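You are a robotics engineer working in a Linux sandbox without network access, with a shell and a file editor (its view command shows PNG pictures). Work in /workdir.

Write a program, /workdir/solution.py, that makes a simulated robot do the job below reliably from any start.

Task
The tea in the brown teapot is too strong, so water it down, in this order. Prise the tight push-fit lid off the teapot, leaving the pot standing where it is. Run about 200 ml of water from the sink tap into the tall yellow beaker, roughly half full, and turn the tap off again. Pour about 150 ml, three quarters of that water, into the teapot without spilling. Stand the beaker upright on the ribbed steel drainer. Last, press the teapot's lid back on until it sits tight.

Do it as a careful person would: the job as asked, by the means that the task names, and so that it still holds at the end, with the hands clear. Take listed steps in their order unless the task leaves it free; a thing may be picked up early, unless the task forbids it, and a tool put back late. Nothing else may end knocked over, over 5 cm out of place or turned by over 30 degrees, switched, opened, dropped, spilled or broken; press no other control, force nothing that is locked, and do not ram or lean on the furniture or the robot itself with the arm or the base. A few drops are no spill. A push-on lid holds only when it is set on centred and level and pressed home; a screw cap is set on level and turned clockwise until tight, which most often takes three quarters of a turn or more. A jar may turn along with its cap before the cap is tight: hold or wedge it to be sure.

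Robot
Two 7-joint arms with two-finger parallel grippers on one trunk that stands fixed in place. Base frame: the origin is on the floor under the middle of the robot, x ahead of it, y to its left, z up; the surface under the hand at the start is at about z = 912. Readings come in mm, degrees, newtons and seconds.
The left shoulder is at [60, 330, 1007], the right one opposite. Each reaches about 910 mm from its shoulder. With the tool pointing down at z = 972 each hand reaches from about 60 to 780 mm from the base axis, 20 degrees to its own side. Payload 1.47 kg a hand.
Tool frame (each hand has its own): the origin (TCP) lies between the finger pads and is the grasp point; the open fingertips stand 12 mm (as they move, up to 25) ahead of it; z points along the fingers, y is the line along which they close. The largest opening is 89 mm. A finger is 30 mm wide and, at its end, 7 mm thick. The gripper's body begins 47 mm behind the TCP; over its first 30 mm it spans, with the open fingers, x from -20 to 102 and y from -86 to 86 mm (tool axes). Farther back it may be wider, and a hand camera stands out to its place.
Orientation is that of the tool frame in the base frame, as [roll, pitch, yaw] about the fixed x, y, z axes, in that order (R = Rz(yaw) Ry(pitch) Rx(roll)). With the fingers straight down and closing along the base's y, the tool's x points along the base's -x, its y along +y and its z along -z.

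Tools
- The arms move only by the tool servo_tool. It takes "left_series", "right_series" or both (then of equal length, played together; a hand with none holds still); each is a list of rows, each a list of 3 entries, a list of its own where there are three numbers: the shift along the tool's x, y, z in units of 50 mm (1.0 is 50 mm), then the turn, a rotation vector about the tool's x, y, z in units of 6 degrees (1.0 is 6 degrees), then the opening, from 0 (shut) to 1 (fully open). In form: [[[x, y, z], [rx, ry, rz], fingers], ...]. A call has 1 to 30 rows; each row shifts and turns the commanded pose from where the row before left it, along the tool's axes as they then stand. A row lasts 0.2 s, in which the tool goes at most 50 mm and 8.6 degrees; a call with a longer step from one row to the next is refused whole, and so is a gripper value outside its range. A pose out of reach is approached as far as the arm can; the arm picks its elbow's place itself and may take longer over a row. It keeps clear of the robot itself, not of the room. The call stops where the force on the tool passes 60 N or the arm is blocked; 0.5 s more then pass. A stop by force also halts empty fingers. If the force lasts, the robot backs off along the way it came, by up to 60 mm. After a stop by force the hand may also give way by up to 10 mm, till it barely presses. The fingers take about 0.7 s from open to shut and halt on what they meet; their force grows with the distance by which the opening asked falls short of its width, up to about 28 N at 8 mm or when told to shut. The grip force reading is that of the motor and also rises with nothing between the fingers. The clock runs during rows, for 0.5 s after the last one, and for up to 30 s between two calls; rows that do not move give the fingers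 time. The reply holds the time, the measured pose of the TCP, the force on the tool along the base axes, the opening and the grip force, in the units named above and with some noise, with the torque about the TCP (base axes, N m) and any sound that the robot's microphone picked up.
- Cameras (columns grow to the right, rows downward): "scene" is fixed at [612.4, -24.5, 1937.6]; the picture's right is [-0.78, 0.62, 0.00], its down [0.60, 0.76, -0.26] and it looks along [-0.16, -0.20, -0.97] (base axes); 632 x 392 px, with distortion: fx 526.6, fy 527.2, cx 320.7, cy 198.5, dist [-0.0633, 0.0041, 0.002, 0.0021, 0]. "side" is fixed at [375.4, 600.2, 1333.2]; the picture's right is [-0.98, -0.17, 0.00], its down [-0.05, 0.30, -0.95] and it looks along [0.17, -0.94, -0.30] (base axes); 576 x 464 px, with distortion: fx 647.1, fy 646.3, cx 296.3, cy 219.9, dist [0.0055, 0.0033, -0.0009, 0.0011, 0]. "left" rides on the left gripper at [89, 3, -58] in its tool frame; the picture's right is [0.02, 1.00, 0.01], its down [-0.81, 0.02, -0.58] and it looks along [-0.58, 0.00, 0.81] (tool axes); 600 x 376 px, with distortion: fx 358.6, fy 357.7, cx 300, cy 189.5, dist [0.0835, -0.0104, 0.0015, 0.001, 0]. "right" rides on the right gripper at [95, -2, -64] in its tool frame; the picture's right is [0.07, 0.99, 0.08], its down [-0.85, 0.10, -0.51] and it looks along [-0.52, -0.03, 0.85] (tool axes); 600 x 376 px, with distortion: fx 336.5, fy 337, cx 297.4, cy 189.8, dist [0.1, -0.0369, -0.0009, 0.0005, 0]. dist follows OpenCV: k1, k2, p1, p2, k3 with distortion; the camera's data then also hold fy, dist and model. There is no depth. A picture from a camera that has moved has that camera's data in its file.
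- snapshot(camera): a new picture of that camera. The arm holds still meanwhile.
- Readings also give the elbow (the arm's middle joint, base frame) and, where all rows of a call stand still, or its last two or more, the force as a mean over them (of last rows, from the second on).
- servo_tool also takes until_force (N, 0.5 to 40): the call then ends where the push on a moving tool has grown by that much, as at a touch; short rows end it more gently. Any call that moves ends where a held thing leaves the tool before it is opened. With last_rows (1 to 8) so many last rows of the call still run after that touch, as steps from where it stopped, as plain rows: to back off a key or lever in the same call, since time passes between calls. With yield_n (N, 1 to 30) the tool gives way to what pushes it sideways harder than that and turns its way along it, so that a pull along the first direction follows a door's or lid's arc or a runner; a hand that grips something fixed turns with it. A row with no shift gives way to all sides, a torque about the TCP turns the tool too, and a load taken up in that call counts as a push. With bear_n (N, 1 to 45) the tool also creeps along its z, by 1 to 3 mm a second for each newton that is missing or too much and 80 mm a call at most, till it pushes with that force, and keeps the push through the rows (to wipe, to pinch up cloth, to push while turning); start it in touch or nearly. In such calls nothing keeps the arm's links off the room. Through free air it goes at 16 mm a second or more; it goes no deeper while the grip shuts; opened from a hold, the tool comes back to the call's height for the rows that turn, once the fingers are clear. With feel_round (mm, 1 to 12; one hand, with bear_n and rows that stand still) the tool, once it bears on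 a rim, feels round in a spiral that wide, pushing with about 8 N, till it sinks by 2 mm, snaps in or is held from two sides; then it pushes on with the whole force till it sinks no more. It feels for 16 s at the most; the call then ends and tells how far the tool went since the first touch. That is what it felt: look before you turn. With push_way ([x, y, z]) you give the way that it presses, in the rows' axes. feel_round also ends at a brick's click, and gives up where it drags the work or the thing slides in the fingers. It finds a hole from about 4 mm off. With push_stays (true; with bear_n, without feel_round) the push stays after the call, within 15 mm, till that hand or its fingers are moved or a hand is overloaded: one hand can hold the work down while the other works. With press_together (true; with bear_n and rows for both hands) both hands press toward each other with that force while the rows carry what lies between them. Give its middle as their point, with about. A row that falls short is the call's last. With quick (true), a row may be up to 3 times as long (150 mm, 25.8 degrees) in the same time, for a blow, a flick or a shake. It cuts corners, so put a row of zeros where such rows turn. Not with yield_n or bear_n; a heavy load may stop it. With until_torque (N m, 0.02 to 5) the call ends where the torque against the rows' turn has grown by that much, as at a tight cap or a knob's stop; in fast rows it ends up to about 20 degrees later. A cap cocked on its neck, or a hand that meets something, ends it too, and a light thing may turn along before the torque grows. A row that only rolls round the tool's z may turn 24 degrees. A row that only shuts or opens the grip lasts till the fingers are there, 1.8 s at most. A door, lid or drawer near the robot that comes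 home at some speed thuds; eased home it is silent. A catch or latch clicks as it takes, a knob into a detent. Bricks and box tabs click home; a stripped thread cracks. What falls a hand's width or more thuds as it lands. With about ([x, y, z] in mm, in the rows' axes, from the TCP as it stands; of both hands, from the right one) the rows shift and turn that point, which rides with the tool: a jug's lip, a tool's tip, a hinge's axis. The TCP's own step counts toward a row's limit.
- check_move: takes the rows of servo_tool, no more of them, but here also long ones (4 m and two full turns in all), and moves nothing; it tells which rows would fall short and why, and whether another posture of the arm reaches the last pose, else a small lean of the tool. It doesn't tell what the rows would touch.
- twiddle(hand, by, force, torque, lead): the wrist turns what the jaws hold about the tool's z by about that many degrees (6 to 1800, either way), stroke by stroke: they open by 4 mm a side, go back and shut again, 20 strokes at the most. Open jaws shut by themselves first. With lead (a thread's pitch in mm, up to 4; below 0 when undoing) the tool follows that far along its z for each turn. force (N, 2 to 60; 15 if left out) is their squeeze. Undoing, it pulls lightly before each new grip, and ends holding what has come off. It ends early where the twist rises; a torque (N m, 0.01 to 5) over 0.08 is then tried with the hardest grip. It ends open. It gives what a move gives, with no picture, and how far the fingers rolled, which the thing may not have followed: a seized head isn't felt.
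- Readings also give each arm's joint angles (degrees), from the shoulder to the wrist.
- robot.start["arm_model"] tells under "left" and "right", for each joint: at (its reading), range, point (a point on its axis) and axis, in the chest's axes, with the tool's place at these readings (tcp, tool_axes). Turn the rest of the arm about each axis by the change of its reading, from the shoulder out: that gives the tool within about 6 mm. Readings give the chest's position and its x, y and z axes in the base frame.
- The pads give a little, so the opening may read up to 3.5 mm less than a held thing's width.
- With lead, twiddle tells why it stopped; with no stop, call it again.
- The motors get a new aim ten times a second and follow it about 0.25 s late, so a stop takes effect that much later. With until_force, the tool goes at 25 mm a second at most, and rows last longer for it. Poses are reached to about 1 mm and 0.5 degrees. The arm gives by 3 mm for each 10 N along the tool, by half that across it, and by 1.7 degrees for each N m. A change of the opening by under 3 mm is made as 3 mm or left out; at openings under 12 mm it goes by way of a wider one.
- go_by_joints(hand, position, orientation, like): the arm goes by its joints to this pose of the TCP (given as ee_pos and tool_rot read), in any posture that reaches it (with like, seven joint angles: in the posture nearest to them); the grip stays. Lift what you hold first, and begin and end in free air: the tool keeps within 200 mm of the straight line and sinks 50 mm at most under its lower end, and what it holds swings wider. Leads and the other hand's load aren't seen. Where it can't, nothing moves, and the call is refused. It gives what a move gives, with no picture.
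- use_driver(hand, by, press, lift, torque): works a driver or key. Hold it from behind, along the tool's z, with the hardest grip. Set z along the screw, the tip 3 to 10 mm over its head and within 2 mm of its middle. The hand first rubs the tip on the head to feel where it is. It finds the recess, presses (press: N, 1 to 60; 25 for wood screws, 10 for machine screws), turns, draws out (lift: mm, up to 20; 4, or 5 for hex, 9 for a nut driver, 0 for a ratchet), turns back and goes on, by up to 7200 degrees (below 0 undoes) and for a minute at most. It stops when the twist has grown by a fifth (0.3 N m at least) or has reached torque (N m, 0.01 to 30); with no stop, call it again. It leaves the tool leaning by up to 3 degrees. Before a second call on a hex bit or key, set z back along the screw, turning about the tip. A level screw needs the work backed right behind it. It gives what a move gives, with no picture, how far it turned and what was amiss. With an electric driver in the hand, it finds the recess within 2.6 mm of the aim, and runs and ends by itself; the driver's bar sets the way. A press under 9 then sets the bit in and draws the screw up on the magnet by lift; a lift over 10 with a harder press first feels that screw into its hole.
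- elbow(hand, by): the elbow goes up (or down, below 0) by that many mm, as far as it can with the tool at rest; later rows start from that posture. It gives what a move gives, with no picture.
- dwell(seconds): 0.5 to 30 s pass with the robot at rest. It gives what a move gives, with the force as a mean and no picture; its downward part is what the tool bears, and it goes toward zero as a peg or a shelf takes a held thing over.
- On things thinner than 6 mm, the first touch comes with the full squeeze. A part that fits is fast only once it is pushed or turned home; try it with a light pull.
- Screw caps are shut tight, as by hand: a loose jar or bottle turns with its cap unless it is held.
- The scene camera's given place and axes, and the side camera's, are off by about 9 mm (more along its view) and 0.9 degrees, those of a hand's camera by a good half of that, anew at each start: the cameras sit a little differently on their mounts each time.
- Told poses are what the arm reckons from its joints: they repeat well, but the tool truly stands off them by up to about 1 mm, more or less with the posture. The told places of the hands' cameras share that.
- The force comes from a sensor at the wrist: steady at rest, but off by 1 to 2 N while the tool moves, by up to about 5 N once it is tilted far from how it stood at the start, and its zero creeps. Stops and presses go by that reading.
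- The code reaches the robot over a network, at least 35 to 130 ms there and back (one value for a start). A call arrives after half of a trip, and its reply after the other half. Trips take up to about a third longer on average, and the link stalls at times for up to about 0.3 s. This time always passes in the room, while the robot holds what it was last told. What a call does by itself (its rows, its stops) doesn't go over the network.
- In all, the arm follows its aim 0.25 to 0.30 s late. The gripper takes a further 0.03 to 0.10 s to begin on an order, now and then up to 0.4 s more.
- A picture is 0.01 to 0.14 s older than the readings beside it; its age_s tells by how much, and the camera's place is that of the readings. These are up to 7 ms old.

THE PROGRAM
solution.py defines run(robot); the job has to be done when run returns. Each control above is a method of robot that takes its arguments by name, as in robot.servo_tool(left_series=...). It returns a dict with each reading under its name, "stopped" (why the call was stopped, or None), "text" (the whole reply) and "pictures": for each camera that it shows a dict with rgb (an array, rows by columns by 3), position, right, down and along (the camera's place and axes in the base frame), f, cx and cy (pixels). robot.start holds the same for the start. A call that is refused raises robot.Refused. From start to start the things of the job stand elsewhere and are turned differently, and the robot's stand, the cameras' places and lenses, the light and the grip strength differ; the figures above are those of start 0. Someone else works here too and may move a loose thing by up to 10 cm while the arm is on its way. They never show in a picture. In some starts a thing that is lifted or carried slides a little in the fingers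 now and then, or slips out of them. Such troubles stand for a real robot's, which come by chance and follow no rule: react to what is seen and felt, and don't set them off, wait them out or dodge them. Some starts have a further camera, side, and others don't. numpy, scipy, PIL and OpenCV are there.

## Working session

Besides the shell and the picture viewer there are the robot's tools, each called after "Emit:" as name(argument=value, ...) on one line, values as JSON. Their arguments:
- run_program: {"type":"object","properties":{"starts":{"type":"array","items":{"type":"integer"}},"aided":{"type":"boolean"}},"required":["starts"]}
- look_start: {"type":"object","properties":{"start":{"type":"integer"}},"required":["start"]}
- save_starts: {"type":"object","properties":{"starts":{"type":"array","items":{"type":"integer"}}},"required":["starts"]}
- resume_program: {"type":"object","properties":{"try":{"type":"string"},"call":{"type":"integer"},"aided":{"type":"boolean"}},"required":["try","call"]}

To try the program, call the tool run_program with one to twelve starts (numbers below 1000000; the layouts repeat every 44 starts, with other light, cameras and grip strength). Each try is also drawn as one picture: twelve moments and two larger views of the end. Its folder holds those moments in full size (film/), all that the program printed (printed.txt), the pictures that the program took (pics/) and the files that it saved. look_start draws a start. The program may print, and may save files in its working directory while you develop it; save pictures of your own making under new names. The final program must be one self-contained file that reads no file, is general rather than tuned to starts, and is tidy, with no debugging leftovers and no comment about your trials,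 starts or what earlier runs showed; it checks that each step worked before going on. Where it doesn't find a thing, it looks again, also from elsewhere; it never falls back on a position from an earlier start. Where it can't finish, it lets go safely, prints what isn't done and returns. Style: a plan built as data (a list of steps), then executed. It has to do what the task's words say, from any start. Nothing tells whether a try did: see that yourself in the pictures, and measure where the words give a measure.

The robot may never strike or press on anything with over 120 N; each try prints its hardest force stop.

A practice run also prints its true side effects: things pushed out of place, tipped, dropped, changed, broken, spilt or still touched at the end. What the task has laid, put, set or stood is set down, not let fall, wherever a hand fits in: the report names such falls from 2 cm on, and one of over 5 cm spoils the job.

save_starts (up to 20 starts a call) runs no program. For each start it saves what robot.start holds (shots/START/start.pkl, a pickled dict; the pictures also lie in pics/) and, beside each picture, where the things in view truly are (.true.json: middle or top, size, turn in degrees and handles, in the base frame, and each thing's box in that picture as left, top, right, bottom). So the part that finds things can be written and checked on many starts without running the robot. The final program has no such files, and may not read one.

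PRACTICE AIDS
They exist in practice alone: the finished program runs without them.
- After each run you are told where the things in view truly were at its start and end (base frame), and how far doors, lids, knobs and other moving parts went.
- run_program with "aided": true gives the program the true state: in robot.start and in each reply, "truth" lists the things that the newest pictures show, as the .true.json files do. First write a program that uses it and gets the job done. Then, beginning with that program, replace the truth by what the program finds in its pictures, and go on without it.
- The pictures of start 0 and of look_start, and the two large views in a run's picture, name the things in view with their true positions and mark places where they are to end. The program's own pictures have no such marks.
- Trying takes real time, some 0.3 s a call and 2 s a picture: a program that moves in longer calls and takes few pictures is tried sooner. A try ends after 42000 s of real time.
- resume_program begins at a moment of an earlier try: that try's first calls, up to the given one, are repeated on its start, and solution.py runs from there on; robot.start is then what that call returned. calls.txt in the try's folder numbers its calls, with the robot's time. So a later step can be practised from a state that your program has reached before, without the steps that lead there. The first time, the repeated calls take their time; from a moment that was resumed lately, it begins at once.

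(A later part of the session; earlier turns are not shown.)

View /tmp/a.png

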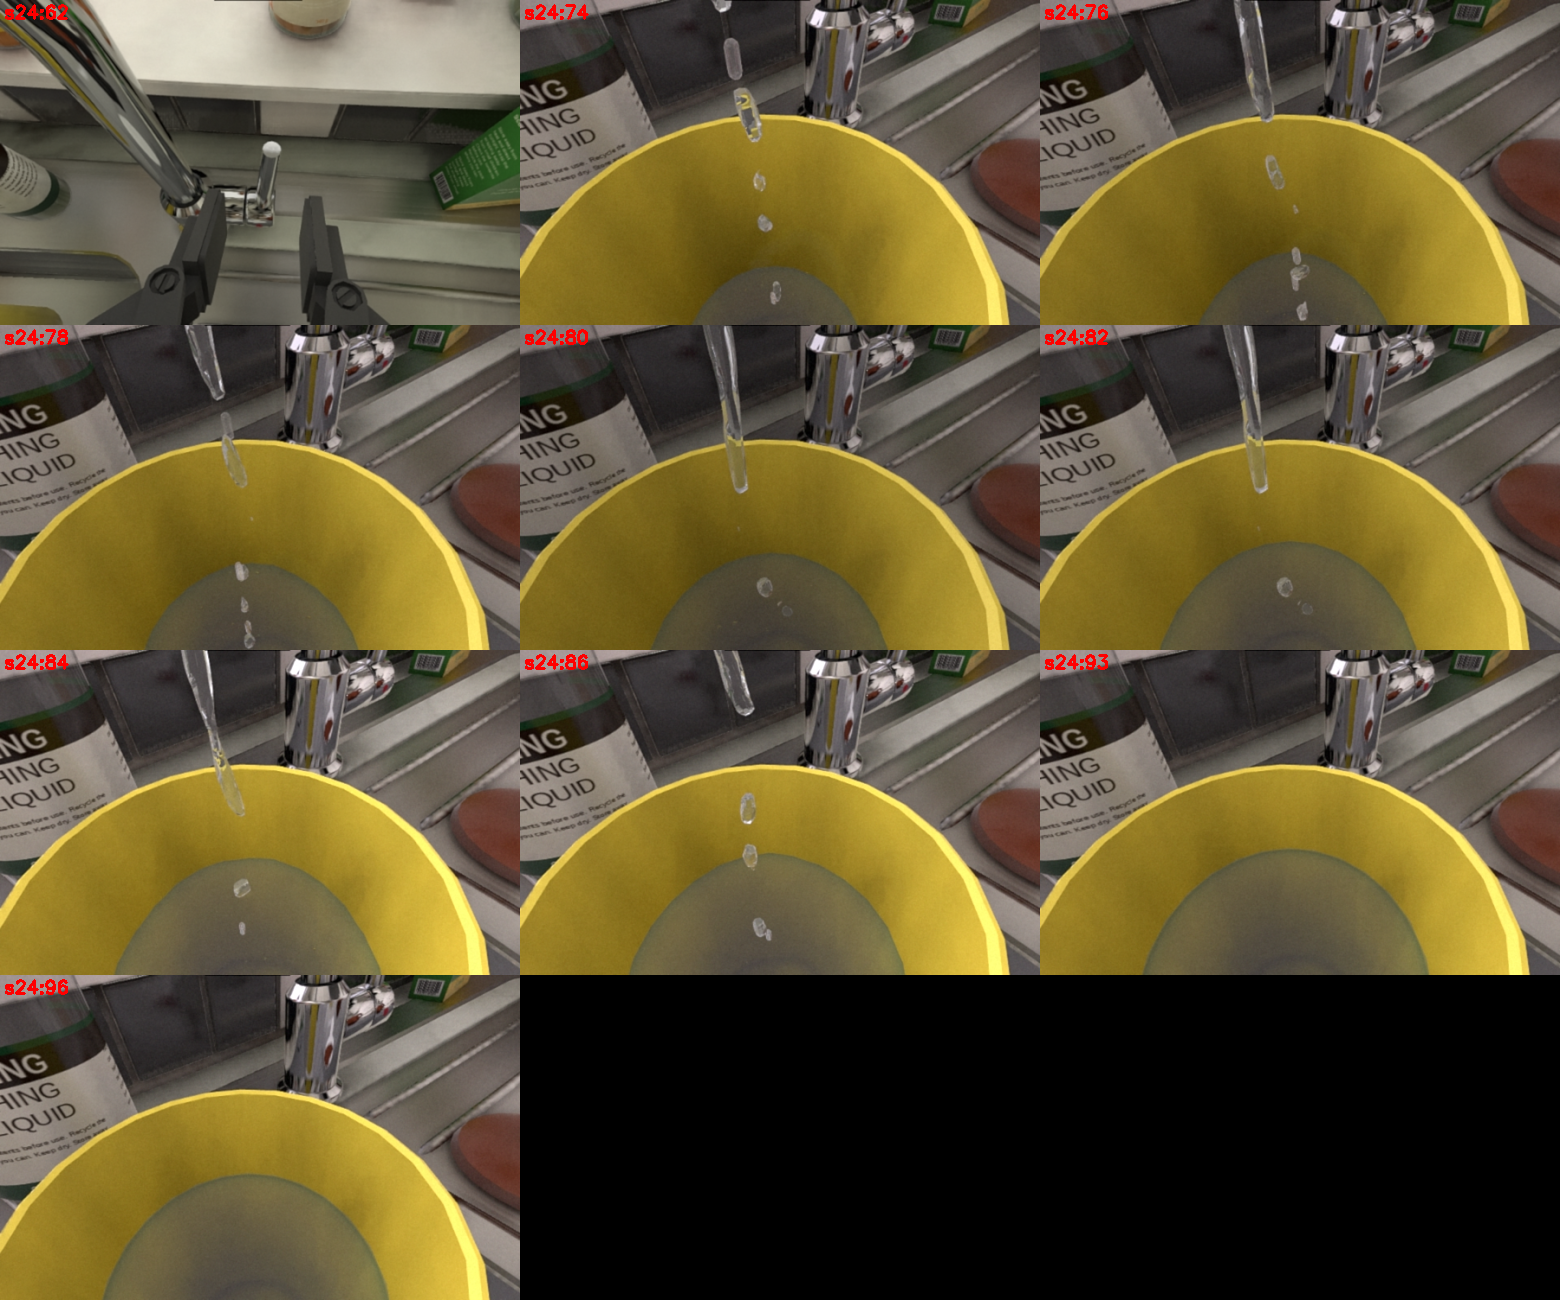

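```bash
cd /workdir && wc -l src/*.py && cat src/k_job.py
```

```text
  117 src/a_base.py
   93 src/b_arm.py
  112 src/c_shapes.py
  101 src/d_view.py
  142 src/e_hand.py
   93 src/f_world.py
  224 src/g_plan.py
  151 src/h_find.py
  171 src/i_eyes.py
  135 src/j_strokes.py
  562 src/k_job.py
 1901 total


# ---------------------------------------------------------------- the steps

FILL_ML, POURED_SHARE = 200.0, 0.75
# The beaker keeps 50 ml at this tilt, and this much less for each further degree.
TILT_FOR_50_ML, ML_PER_DEGREE = 77.0, 7.0
# Where the lid is tried round the place at which the pot's mouth was seen.
SEAT_OFFSETS = np.vstack([np.zeros(3), ring(3.5, 0, 6), ring(6.8, 0, 11)])


class Job:
    """The actions of the plan. Each raises Failed where it didn't work, and skips what is done already."""

    def __init__(self, robot):
        self.world = World(robot)
        self.eyes = Eyes(self.world)
        self.link, self.left, self.right = self.world.link, self.world.left, self.world.right
        self.pot, self.lid, self.beaker = self.world.things
        self.overviews = [self.eyes.view(hand, robot.start["pictures"].get(hand.name)) for hand in self.world.hands]
        self.tap_views = []
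        self.lever = self.lever_aim = None
        self.filled = 0.0

    def reach(self, hand, strokes, **surroundings):
        return reach(self.world, hand, strokes, **surroundings)

    def park(self, hand):
        if hand.load is self.beaker:
            raise Failed("the beaker is still in the hand")
        places = [[x, hand.side * y, self.world.top + z] for x, y, z in ((380, 340, 400), (330, 400, 470), (250, 450, 400))]
        if length(hand.tool()[:3, 3] - places).min() > 10:
            self.reach(hand, [Stroke([pose(place, aim(-10 * hand.side, 70))], cost) for cost, place in enumerate(places)])

    def clear_hands(self):
        for hand in (self.right, self.left):
            self.park(hand)

    # ---- looking

    def survey(self):
        """Find the sink, the teapot and the beaker, from one more pair of places at each try."""
        world, swerve = self.world, 8 * (len(self.overviews) - 2)
        world.sink = None
        for hand in world.hands:
            azimuths = -hand.side * (np.array([35, 45, 25]) + swerve)
            self.overviews.append(self.eyes.watch(hand, np.array([640, 0, world.top]), azimuths, [55, 62], [580, 640]))
        views = [view.behind(view.robot_balls) for view in self.overviews]
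        sink, lead = find_sink(views, world.top)
        if lead < 1.1:
            raise Failed("the sink was not found")
        self.settle_tap(views, sink)
        for thing in (self.beaker, self.pot):
            if thing.frame is None and not self.eyes.search(thing, self.overviews):
                raise Failed(f"the {thing.name} was not found")

    def look_closer(self):
        """See the tap and the beaker from near with both cameras, which also settles their mounts."""
        world = self.world
        for hand, azimuths in ((self.left, [-15, -30, 0]), (self.right, [35, 20, 50])):
            view = self.eyes.watch(hand, carry(world.sink, [-45, 40, 150]), azimuths, [35, 45], [370, 430], ["tap", "lever"])
            self.tap_views.append(view.behind(view.robot_balls))
            self.find(self.beaker, hand, [60, 75, 45])
            if hand is self.left:
                self.park(hand)
        self.settle_tap(self.tap_views, world.sink)

    def settle_tap(self, views, sink):
        sink = fit_tap(views, sink)
        views = self.tap_views + [view.behind(view.robot_balls) for view in self.overviews]
        self.world.sink, self.world.neck = sink, fit_neck(views, sink)

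    def look_at(self, thing, hand, elevations, distances=(230, 290, 360)):
        top = np.r_[thing.foot()[:2], self.world.top + thing.profile[-1, 1]]
        azimuths = bearing(hand, top) + np.array([0, 25, -25, 50, -50])
        return self.eyes.watch(hand, top, azimuths, elevations, distances, [thing.name, "lid"])

    def find(self, thing, hand, elevations):
        """See afresh where a thing stands: from near where it was, from farther off, then all over the drainer."""
        for distances in ((230, 290, 360), (430, 500)):
            with contextlib.suppress(NoWay):
                if self.eyes.sight(thing, self.look_at(thing, hand, elevations, distances)):
                    return
        middle = carry(self.world.sink, [-210, -140, 0])
        for swerve in (0, 30, -30):
            azimuths = bearing(hand, middle) + swerve + np.array([0, 10, -10])
            view = self.eyes.watch(hand, middle, azimuths, [75, 60], [520, 450], ["teapot", "lid", "beaker"])
            if self.eyes.search(thing, [view]):
                return
        raise Failed(f"the {thing.name} was not found standing on the drainer")

    def confirm(self, thing, hand, within):
        """Check from where the hand is that the thing has not been moved; gives the view."""
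        view = self.eyes.view(hand)
        if not self.eyes.unmoved(thing, view, within):
            raise Moved(f"the {thing.name} is not where it was")
        return view

    def confirm_load(self, hand):
        """Measure how the load lies in the fingers and check that the way planned still suits it; gives the view."""
        view, before = self.eyes.view(hand), hand.load.frame
        self.eyes.settle_load(hand, [view])
        change = np.linalg.inv(before) @ hand.load.frame
        if length(change[:3, 3]) > 10 or lean_of(change) > 6:
            raise Moved(f"the {hand.load.name} slid in the fingers")
        return view

    def set_down(self, hand, spot, azimuth, opening):
        """From above a free spot: lower the load till it stands, and let go."""
        top = hand.tool()[2, 3]
        self.eyes.check_others(self.confirm_load(hand))
        hand.glide([raised(standing(hand, spot, azimuth), 25)], mm=25)
        hand.way_out = [(top - hand.tool()[2, 3]) * UP]
        self.confirm_load(hand)
        down = standing(hand, spot, azimuth)
        touched = hand.feel([raised(down, 15), raised(down, -15)], mm=2.5, until_force=3.5)
        if not touched or hand.tool()[2, 3] > down[2, 3] + 8:
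            raise Failed(f"the {hand.load.name} did not come to stand on the drainer")
        hand.release(opening)

    # ---- the lid

    def trace_lid(self):
        """After a slip, see whether the lid lies on the pot or on the drainer."""
        if self.lid.fallen:
            self.lid.frame = pose([*self.lid.foot()[:2], self.world.top])
            self.pot.covered = not self.eyes.mouth_is_open(self.look_at(self.pot, self.right, [90, 84, 70]))
            if not self.pot.covered:
                self.find(self.lid, self.right, [85, 70, 55])
            self.lid.fallen = False

    def leans_at(self, feet, without):
        """The leans of the grasp with which the lid can be set on one of these feet, and what each costs."""
        planner, costs = Planner(self.world, self.right, KNOB_OPENING, without), {}
        for lean in LID_LEANS:
            strokes = planner.ranked([stroke for foot in feet for stroke in knob_strokes(self.right, foot, {lean: lean / 12})])
            costs[lean] = min([row[0] for row in planner.postures(strokes[:10])], default=40)
        return costs

    def grasp_knob(self, leans):
        hand, seen = self.right, self.pot if self.pot.covered else self.lid
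        hand.grip(KNOB_OPENING)
        note = self.reach(hand, knob_strokes(hand, self.lid.foot(), leans), without=[seen.name, "lid"]).note
        self.confirm(seen, hand, 8)
        hand.glide([raised(knob_grasp(self.lid.foot(), *note), 35)])
        hand.way_out = [90 * UP]
        self.confirm(seen, hand, 6)
        grasp = knob_grasp(self.lid.foot(), *note)
        if hand.feel([raised(grasp, 25), grasp], until_force=6):
            hand.glide([raised(hand.tool(), 5)])
        hand.take(self.lid)
        if self.pot.covered:
            self.pot.covered, self.pot.handled = False, True
            hand.feel([raised(hand.tool(), 12)], mm=1.5)
        hand.back_out()

    def prise_lid_off(self):
        self.trace_lid()
        if self.pot.covered:
            self.find(self.pot, self.right, [90, 84, 70])
            self.grasp_knob(self.leans_at([spot for spot, _ in self.world.free_spots(self.lid, LID_RADIUS + 8)], ["lid"]))
            self.confirm(self.pot, self.right, 15)

    def lay_lid_down(self):
        hand, strokes = self.right, []
        if hand.load is not self.lid:
            return

        def spot_cost(spot, gap):
            return max(60 - gap, 0) / 20 + max(200 - length(spot - self.beaker.foot()), 0) / 50

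        for (spot, gap), swerve in itertools.product(self.world.free_spots(self.lid, LID_RADIUS + 8), span(90, 30)):
            note = (spot, bearing(hand, spot) + swerve)
            down = standing(hand, *note)
            strokes.append(Stroke([raised(down, 160), raised(down, 8)], spot_cost(spot, gap) + abs(swerve) / 90, note))
        self.set_down(hand, *self.reach(hand, strokes, opening=KNOB_OPENING).note, KNOB_OPENING)
        hand.back_out()
        self.eyes.sight(self.lid, self.eyes.view(hand))

    def pick_lid_up(self):
        hand = self.right
        if hand.load is self.lid:
            return
        self.park(self.left)
        self.trace_lid()
        self.find(self.pot, hand, [90, 80, 70])
        if not self.pot.covered:
            self.find(self.lid, hand, [85, 70, 55])
        self.grasp_knob(self.leans_at([self.pot.foot() + LID_SEAT_HEIGHT * UP], ["teapot", "lid"]))

    def press_lid_on(self):
        """The lid is measured beside the pot, since above it the two blend."""
        hand = self.right

        def seated(azimuth):
            return standing(hand, self.pot.foot() + LID_SEAT_HEIGHT * UP, azimuth)

        straight, strokes = bearing(hand, self.pot.foot()), []
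        for azimuth, side in itertools.product(straight + span(90, 30), (90, -90, 140, -140)):
            above = raised(seated(azimuth), 70)
            beside = shifted(above, 130 * heading(azimuth + side))
            cost = abs(azimuth - straight) / 90 + length((beside - hand.tool())[:3, 3]) / 300 + abs(side) / 100
            strokes.append(Stroke([beside, above, seated(azimuth)], cost, azimuth))
        azimuth = self.reach(hand, strokes, opening=KNOB_OPENING, without=["teapot"]).note
        self.confirm_load(hand)
        hand.glide([raised(seated(azimuth), 70)])
        self.confirm(self.pot, hand, 8)
        hand.glide([raised(seated(azimuth), 40)])
        hand.way_out = [70 * UP]
        self.confirm(self.pot, hand, 6)
        self.link.sounds.clear()
        self.feel_for_seat(seated(azimuth))
        hand.release(KNOB_OPENING)
        self.pot.covered = self.pot.handled = True
        hand.back_out()
        if not self.link.lid_is_tight():
            raise Failed("the lid came loose again")

    def touch_pot(self, place):
        """Rest the lid lightly on the pot; gives the tool's height there."""
        hand = self.right
        if not self.link.lid_is_tight():
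            hand.glide([raised(hand.tool(), 6), raised(place, 10)], mm=10)
            hand.feel([raised(place, 7), raised(place, -20)], mm=2, until_force=3)
        return hand.tool()[2, 3]

    def press_home(self, forces):
        """Press harder and harder till the lid snaps, then ease off; tells whether it did."""
        for force in forces:
            self.right.bear_down(force)
            if self.link.lid_is_tight():
                break
        self.right.bear_down(3)
        return self.link.lid_is_tight()

    def feel_for_seat(self, seat):
        """Press the lid on at the seat, or else round it wherever it rests higher than flat on the rim.

        Where it is centred, its tight fit holds it up. A fresh grip lets a cocked lid fall level.
        """
        flat = -np.inf
        for offset in SEAT_OFFSETS:
            place = shifted(seat, offset)
            if self.touch_pot(place) > flat + 1.2 or self.link.lid_is_tight():
                if self.press_home((14, 22)):
                    return
                self.right.grip(KNOB_WIDTH + 8)
                self.right.grip(0.0)
                flat = self.touch_pot(place)
                if self.press_home((18, 34)):
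                    return
        raise Failed("the lid does not sit tight")

    # ---- the beaker

    def make_room_for_beaker(self):
        """Lift the beaker by its rim to where the left hand can get round it."""
        hand, world, strokes = self.right, self.world, []
        spots = [spot for spot, _ in world.free_spots(self.beaker, 40, 35)]
        tester = Planner(world, self.left, FULL_OPENING, ["beaker"])
        costs = [min([row[0] for row in tester.postures(tester.ranked(side_strokes(spot))[:4])], default=np.inf)
                 for spot in spots]
        self.park(self.left)
        self.find(self.beaker, hand, [85, 70, 55])
        note = self.reach(hand, rim_strokes(hand, self.beaker.foot()), without=["beaker"]).note
        self.confirm(self.beaker, hand, 8)
        hand.glide([raised(rim_grasp(self.beaker.foot(), *note), 45)])
        hand.way_out = [120 * UP]
        self.confirm(self.beaker, hand, 6)
        grasp = rim_grasp(self.beaker.foot(), *note)
        hand.glide([raised(grasp, 38), grasp], until_force=4)
        hand.take(self.beaker)
        for (spot, cost), swerve in itertools.product(zip(spots, costs), span(90, 30)):
            note = (spot, bearing(hand, spot) + swerve)
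            down = standing(hand, *note)
            strokes.append(Stroke([raised(down, CARRY_HEIGHT), raised(down, 8)], cost + abs(swerve) / 90, note))
        self.set_down(hand, *self.reach(hand, strokes, opening=FULL_OPENING).note, FULL_OPENING)
        self.park(hand)

    def approach_beaker(self):
        self.find(self.beaker, self.left, [55, 70, 40])
        return self.reach(self.left, side_strokes(self.beaker.foot()), without=["beaker"]).note

    def pick_beaker_up(self):
        hand = self.left
        if hand.load is self.beaker:
            return
        self.stand_beaker()
        self.park(self.right)
        try:
            note = self.approach_beaker()
        except NoWay:
            self.make_room_for_beaker()
            note = self.approach_beaker()
        self.eyes.check_others(self.confirm(self.beaker, hand, 8))
        hand.glide([backed(side_grasp(self.beaker.foot(), *note), 70)])
        hand.way_out = [CARRY_HEIGHT * UP]
        self.confirm(self.beaker, hand, 6)
        grasp = side_grasp(self.beaker.foot(), *note)
        hand.glide([backed(grasp, 55), grasp], mm=20)
        self.confirm(self.beaker, hand, 6)
        hand.take(self.beaker)
        hand.back_out()

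    def stand_beaker(self):
        hand, strokes = self.beaker.hand, []
        if not hand:
            return
        self.park(self.world.other(hand))

        def spot_cost(spot, gap):
            return max(60 - gap, 0) / 15 + length(spot - hand.arm.shoulder) / 200

        for (spot, gap), swerve in itertools.product(self.world.free_spots(self.beaker, 55), span(60, 20)):
            note = (spot, bearing(hand, spot) - 10 + swerve)
            down = standing(hand, *note)
            strokes.append(Stroke([raised(down, CARRY_HEIGHT + 5), down, raised(backed(down, 25), 10)], spot_cost(spot, gap) + abs(swerve) / 90, note))
        self.set_down(hand, *self.reach(hand, strokes, opening=FULL_OPENING).note, FULL_OPENING)
        hand.way_out.insert(0, 10 * UP - 25 * hand.tool()[:3, 2])
        hand.back_out()

    def check_beaker(self):
        """See that the beaker stands upright within the drainer, and set it down anew if it doesn't."""
        if self.beaker.fallen or not self.eyes.sight(self.beaker, self.eyes.view(self.left)):
            self.find(self.beaker, self.left, [55, 70, 40])
        x, y, _ = carry(np.linalg.inv(self.world.sink), self.beaker.foot())
        if np.min((np.array([x, x, y, y]) - FREE_DRAINER) * [1, -1, 1, -1]) < 30:
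            self.pick_beaker_up()
            raise Failed("the beaker stood at the drainer's edge")

    # ---- the water

    def hold_under_tap(self):
        hand = self.left
        self.eyes.settle_load(hand, [self.eyes.view(hand)])
        self.settle_tap(self.tap_views, self.world.sink)
        frames = self.reach(hand, filling_strokes(self.world), without=["tap"]).frames
        hand.glide(frames, mm=22)
        hand.way_out = list(np.diff([frame[:3, 3] for frame in frames[::-1]], axis=0))

    def face_lever(self):
        """Bring the right hand before the tap's lever and see exactly where that is; gives the grasp on it."""
        hand, world = self.right, self.world
        hand.back_out()
        hand.grip(LEVER_OPENING)
        stroke = self.reach(hand, lever_strokes(world), without=["lever"])
        hand.glide(stroke.frames[:2])
        view = self.eyes.view(hand)
        self.tap_views.append(view.behind(view.robot_balls))
        world.sink, _ = best_placement(self.tap_views, TAP_BODY, world.sink, xs=span(4, 0.5), ys=span(4, 0.5))
        hand.way_out = [-60 * hand.tool()[:3, 2], (stroke.frames[0] - stroke.frames[1])[:3, 3]]
        return lever_grasp(world, *stroke.note)

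    def gauge(self, expected):
        """The water that the left hand's camera sees in the beaker, or None."""
        view = self.eyes.view(self.left)
        return water_in(view, self.beaker.pose(), expected) if self.eyes.settle_load(self.left, [view]) else None

    def weigh(self, seconds):
        """The middle of the time taken, and what the left hand bears in grams, from a zero that creeps."""
        now = self.link.wait(seconds)
        self.left.check_load()
        return now - seconds / 2, -self.left.reading("mean force")[2] / 9.81e-3

    def follow_filling(self):
        """With the lever in hand: open it to a gentle flow and follow the level till it is time to close it."""
        world = self.world
        angle, flow, weights = 0.0, 0.0, []
        zeros = [self.weigh(1)[1] - world.water] * 3
        while world.water + 3 * flow < FILL_ML:
            if not angle or len(weights) > 2 and flow < 2.5:
                angle, weights = max(angle + 2, 5.5), []
                if angle > 22:
                    raise Failed("no water runs into the beaker")
                self.move_lever(lever_turned(world, self.lever, angle))
            if not self.holds_lever():
                raise Failed("the lever slipped out of the fingers")
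            seconds = np.clip((FILL_ML - world.water) / max(flow, 5) / 3 - 0.5, 0.5, 4 if len(weights) > 2 else 1.5)
            weights.append(self.weigh(seconds))
            flow = np.polyfit(*np.transpose(weights[-6:]), 1)[0] if len(weights) > 1 else flow
            weight = weights[-1][1] + flow * seconds / 2
            seen = self.gauge(weight - np.median(zeros[-3:])) if world.water > 40 else None
            zeros += [] if seen is None else [weight - seen]
            world.water = weight - np.median(zeros[-3:])
        spare = (FILL_ML - world.water) / max(flow, 1) - 1.6
        if spare > 0.1:
            self.link.wait(spare)

    def run_water(self):
        hand = self.right
        self.shut_tap()
        if self.world.water > FILL_ML - 12:
            return
        self.lever = self.lever_aim = self.face_lever()
        try:
            hand.glide([backed(self.lever, 35), self.lever], until_force=8)
            hand.grip(0.0)
            if not self.holds_lever():
                raise Failed("the fingers missed the tap's lever")
            self.follow_filling()
        finally:
            self.shut_tap()

    def holds_lever(self):
        return self.right.asked == 0 and abs(self.right.width() - LEVER_WIDTH) < 5

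    def move_lever(self, frame):
        """Rows count from the pose last aimed at, which a hand on a stiff lever lags behind."""
        stopped = self.right.feel([frame], degrees=3, start=self.lever_aim)
        self.lever_aim = self.right.tool() if stopped else frame
        return stopped

    def turn_lever_home(self):
        """Aim the held lever farther and farther past its stop, then let go; tells whether it gave no more."""
        hand, wallward = self.right, self.world.sink[:3, 0]
        home = False
        for past in range(3, 18, 3):
            before = hand.tool()
            stopped = self.move_lever(shifted(self.lever, past * wallward))
            advance, beyond = ((hand.tool() - frame)[:3, 3] @ wallward for frame in (before, self.lever))
            home = advance < 1.3 and beyond > -1.5
            if home or stopped or length(hand.force()) > 45:
                break
        hand.grip(LEVER_OPENING)
        hand.feel([self.lever])
        return home

    def push_lever_home(self, force):
        """Push the lever against its stop with the side of the shut fingers; tells whether they met it."""
        hand, wallward = self.right, self.world.sink[:3, 0]
        if not hand.way_out:
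            self.lever = self.face_lever()
        ready = shifted(self.lever, 8 * UP - 45 * wallward)
        hand.grip(LEVER_OPENING)
        hand.feel([backed(self.lever, 45)])
        hand.grip(0.0)
        hand.feel([backed(ready, 30), ready], until_force=8)
        met = hand.feel([shifted(ready, 55 * wallward)], mm=2, until_force=force)
        hand.feel([ready, backed(self.lever, 45)])
        return bool(met)

    def shut_tap(self):
        """Bring the lever against its stop, and see that the level stays."""
        if self.lever is None:
            return
        for force in (30, 36, 40):
            home = self.turn_lever_home() if self.holds_lever() else self.push_lever_home(force)
            if (home or force == 40) and self.level_stays():
                self.lever = None
                self.right.back_out()
                return
        raise Failed("the tap still runs")

    def level_stays(self):
        if self.left.load is not self.beaker:
            return True
        weight, level = self.weigh(1)[1], self.gauge(self.world.water + 20)
        self.link.wait(10)
        gain, later = self.weigh(1)[1] - weight, self.gauge(self.world.water + 20)
        if self.world.water < 40 or level is None or later is None:
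            return gain < 10
        self.world.water = later
        return later - level < 1.5

    def check_level(self):
        self.filled = self.world.water
        if self.filled < FILL_ML - 12:
            raise Failed("there is too little water in the beaker")

    def watch_pour(self, pour):
        """Place the right hand's camera so that it sees pot and beaker, clear of the left hand's swing."""
        hand, mouth = self.right, self.pot.foot() + POT_HEIGHT * UP
        gripper = self.left.arm.hand_balls(self.left.width())
        self.world.reserved = np.vstack([carry_balls(frame, gripper) for frame in pour.frames(30, 86)[::2]]) + [0, 0, 0, 15]
        try:
            azimuths = bearing(hand, mouth) + np.array([20, 0, 40, -20, 60])
            return self.eyes.watch(hand, mouth + 30 * UP, azimuths, [50, 65, 35], [330, 400, 480], ["teapot", "beaker"])
        finally:
            self.world.reserved = np.zeros((0, 4))

    def pour(self):
        hand, world = self.left, self.world
        keep = self.filled - POURED_SHARE * (self.filled + FILL_ML) / 2
        if world.water < keep + 10:
            return
        self.find(self.pot, self.right, [90, 80, 70])
        self.park(self.right)
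        pour = self.reach(hand, pouring_strokes(world)).note
        view = self.watch_pour(pour)
        tilt, deepest = 0.0, TILT_FOR_50_ML - (keep - 50) / ML_PER_DEGREE
        try:
            for goal in (30.0, 50.0, None):
                if not self.eyes.unmoved(self.pot, view, 8):
                    raise Moved("the teapot is not where it was")
                self.eyes.settle_load(hand, [view, self.eyes.view(hand)])
                if goal:
                    frames, tilt = pour.frames(tilt, goal), goal
                    hand.glide(frames, mm=20, degrees=4)
                    view = self.eyes.view(self.right)
            for _ in range(4):
                hand.glide(pour.frames(tilt, deepest), mm=20, degrees=1.6)
                self.link.wait(1.2)
                hand.glide(pour.frames(deepest, tilt), mm=20, degrees=6)
                self.link.wait(1)
                seen = self.gauge(keep + 15)
                world.water = keep if seen is None else seen
                if world.water < keep + 10:
                    return
                deepest = min(deepest + (world.water - keep) / ML_PER_DEGREE, 86)
            raise Failed("too much water stayed in the beaker")
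        finally:
            if hand.load:
                hand.glide(pour.frames(lean_of(self.beaker.pose()), 0), mm=20, degrees=4)


# ---------------------------------------------------------------- the plan

@dataclass(frozen=True)
class Step:
    """A part of the job. Where one of its actions fails, they are gone through again."""
    what: str
    actions: tuple
    tries: int = 5


PLAN = [
    Step("find the sink, the teapot and the beaker", (Job.survey,)),
    Step("look at the tap", (Job.look_closer,)),
    Step("prise the lid off the teapot", (Job.prise_lid_off, Job.lay_lid_down)),
    Step("run 200 ml of water into the beaker and turn the tap off",
         (Job.pick_beaker_up, Job.hold_under_tap, Job.run_water, Job.check_level)),
    Step("pour three quarters of the water into the teapot", (Job.pick_beaker_up, Job.pour)),
    Step("stand the beaker on the drainer", (Job.stand_beaker, Job.check_beaker)),
    Step("press the lid back on", (Job.pick_lid_up, Job.press_lid_on)),
    Step("take the hands clear", (Job.clear_hands,)),
]
# What is still done where a step of the plan has failed for good.
WINDING_UP = [
    Step("turn the tap off", (Job.shut_tap,), 2),
    Step("set the beaker down", (Job.stand_beaker,), 2),
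    Step("set the lid down", (Job.lay_lid_down,), 2),
    Step("take the hands clear", (Job.clear_hands,), 2),
]


def carry_out(step, job):
    for _ in range(step.tries):
        try:
            for action in step.actions:
                action(job)
            return True
        except (Failed, ValueError, cv2.error) as trouble:
            print(f"{step.what}: {trouble}")
    return False


def run(robot):
    job = Job(robot)
    left_over = list(itertools.dropwhile(lambda step: carry_out(step, job), PLAN))
    if left_over:
        left_over = left_over[:-1] + [step for step in WINDING_UP if not carry_out(step, job)]
    print("Not done: " + "; ".join(step.what for step in left_over) if left_over else "Done.")
```

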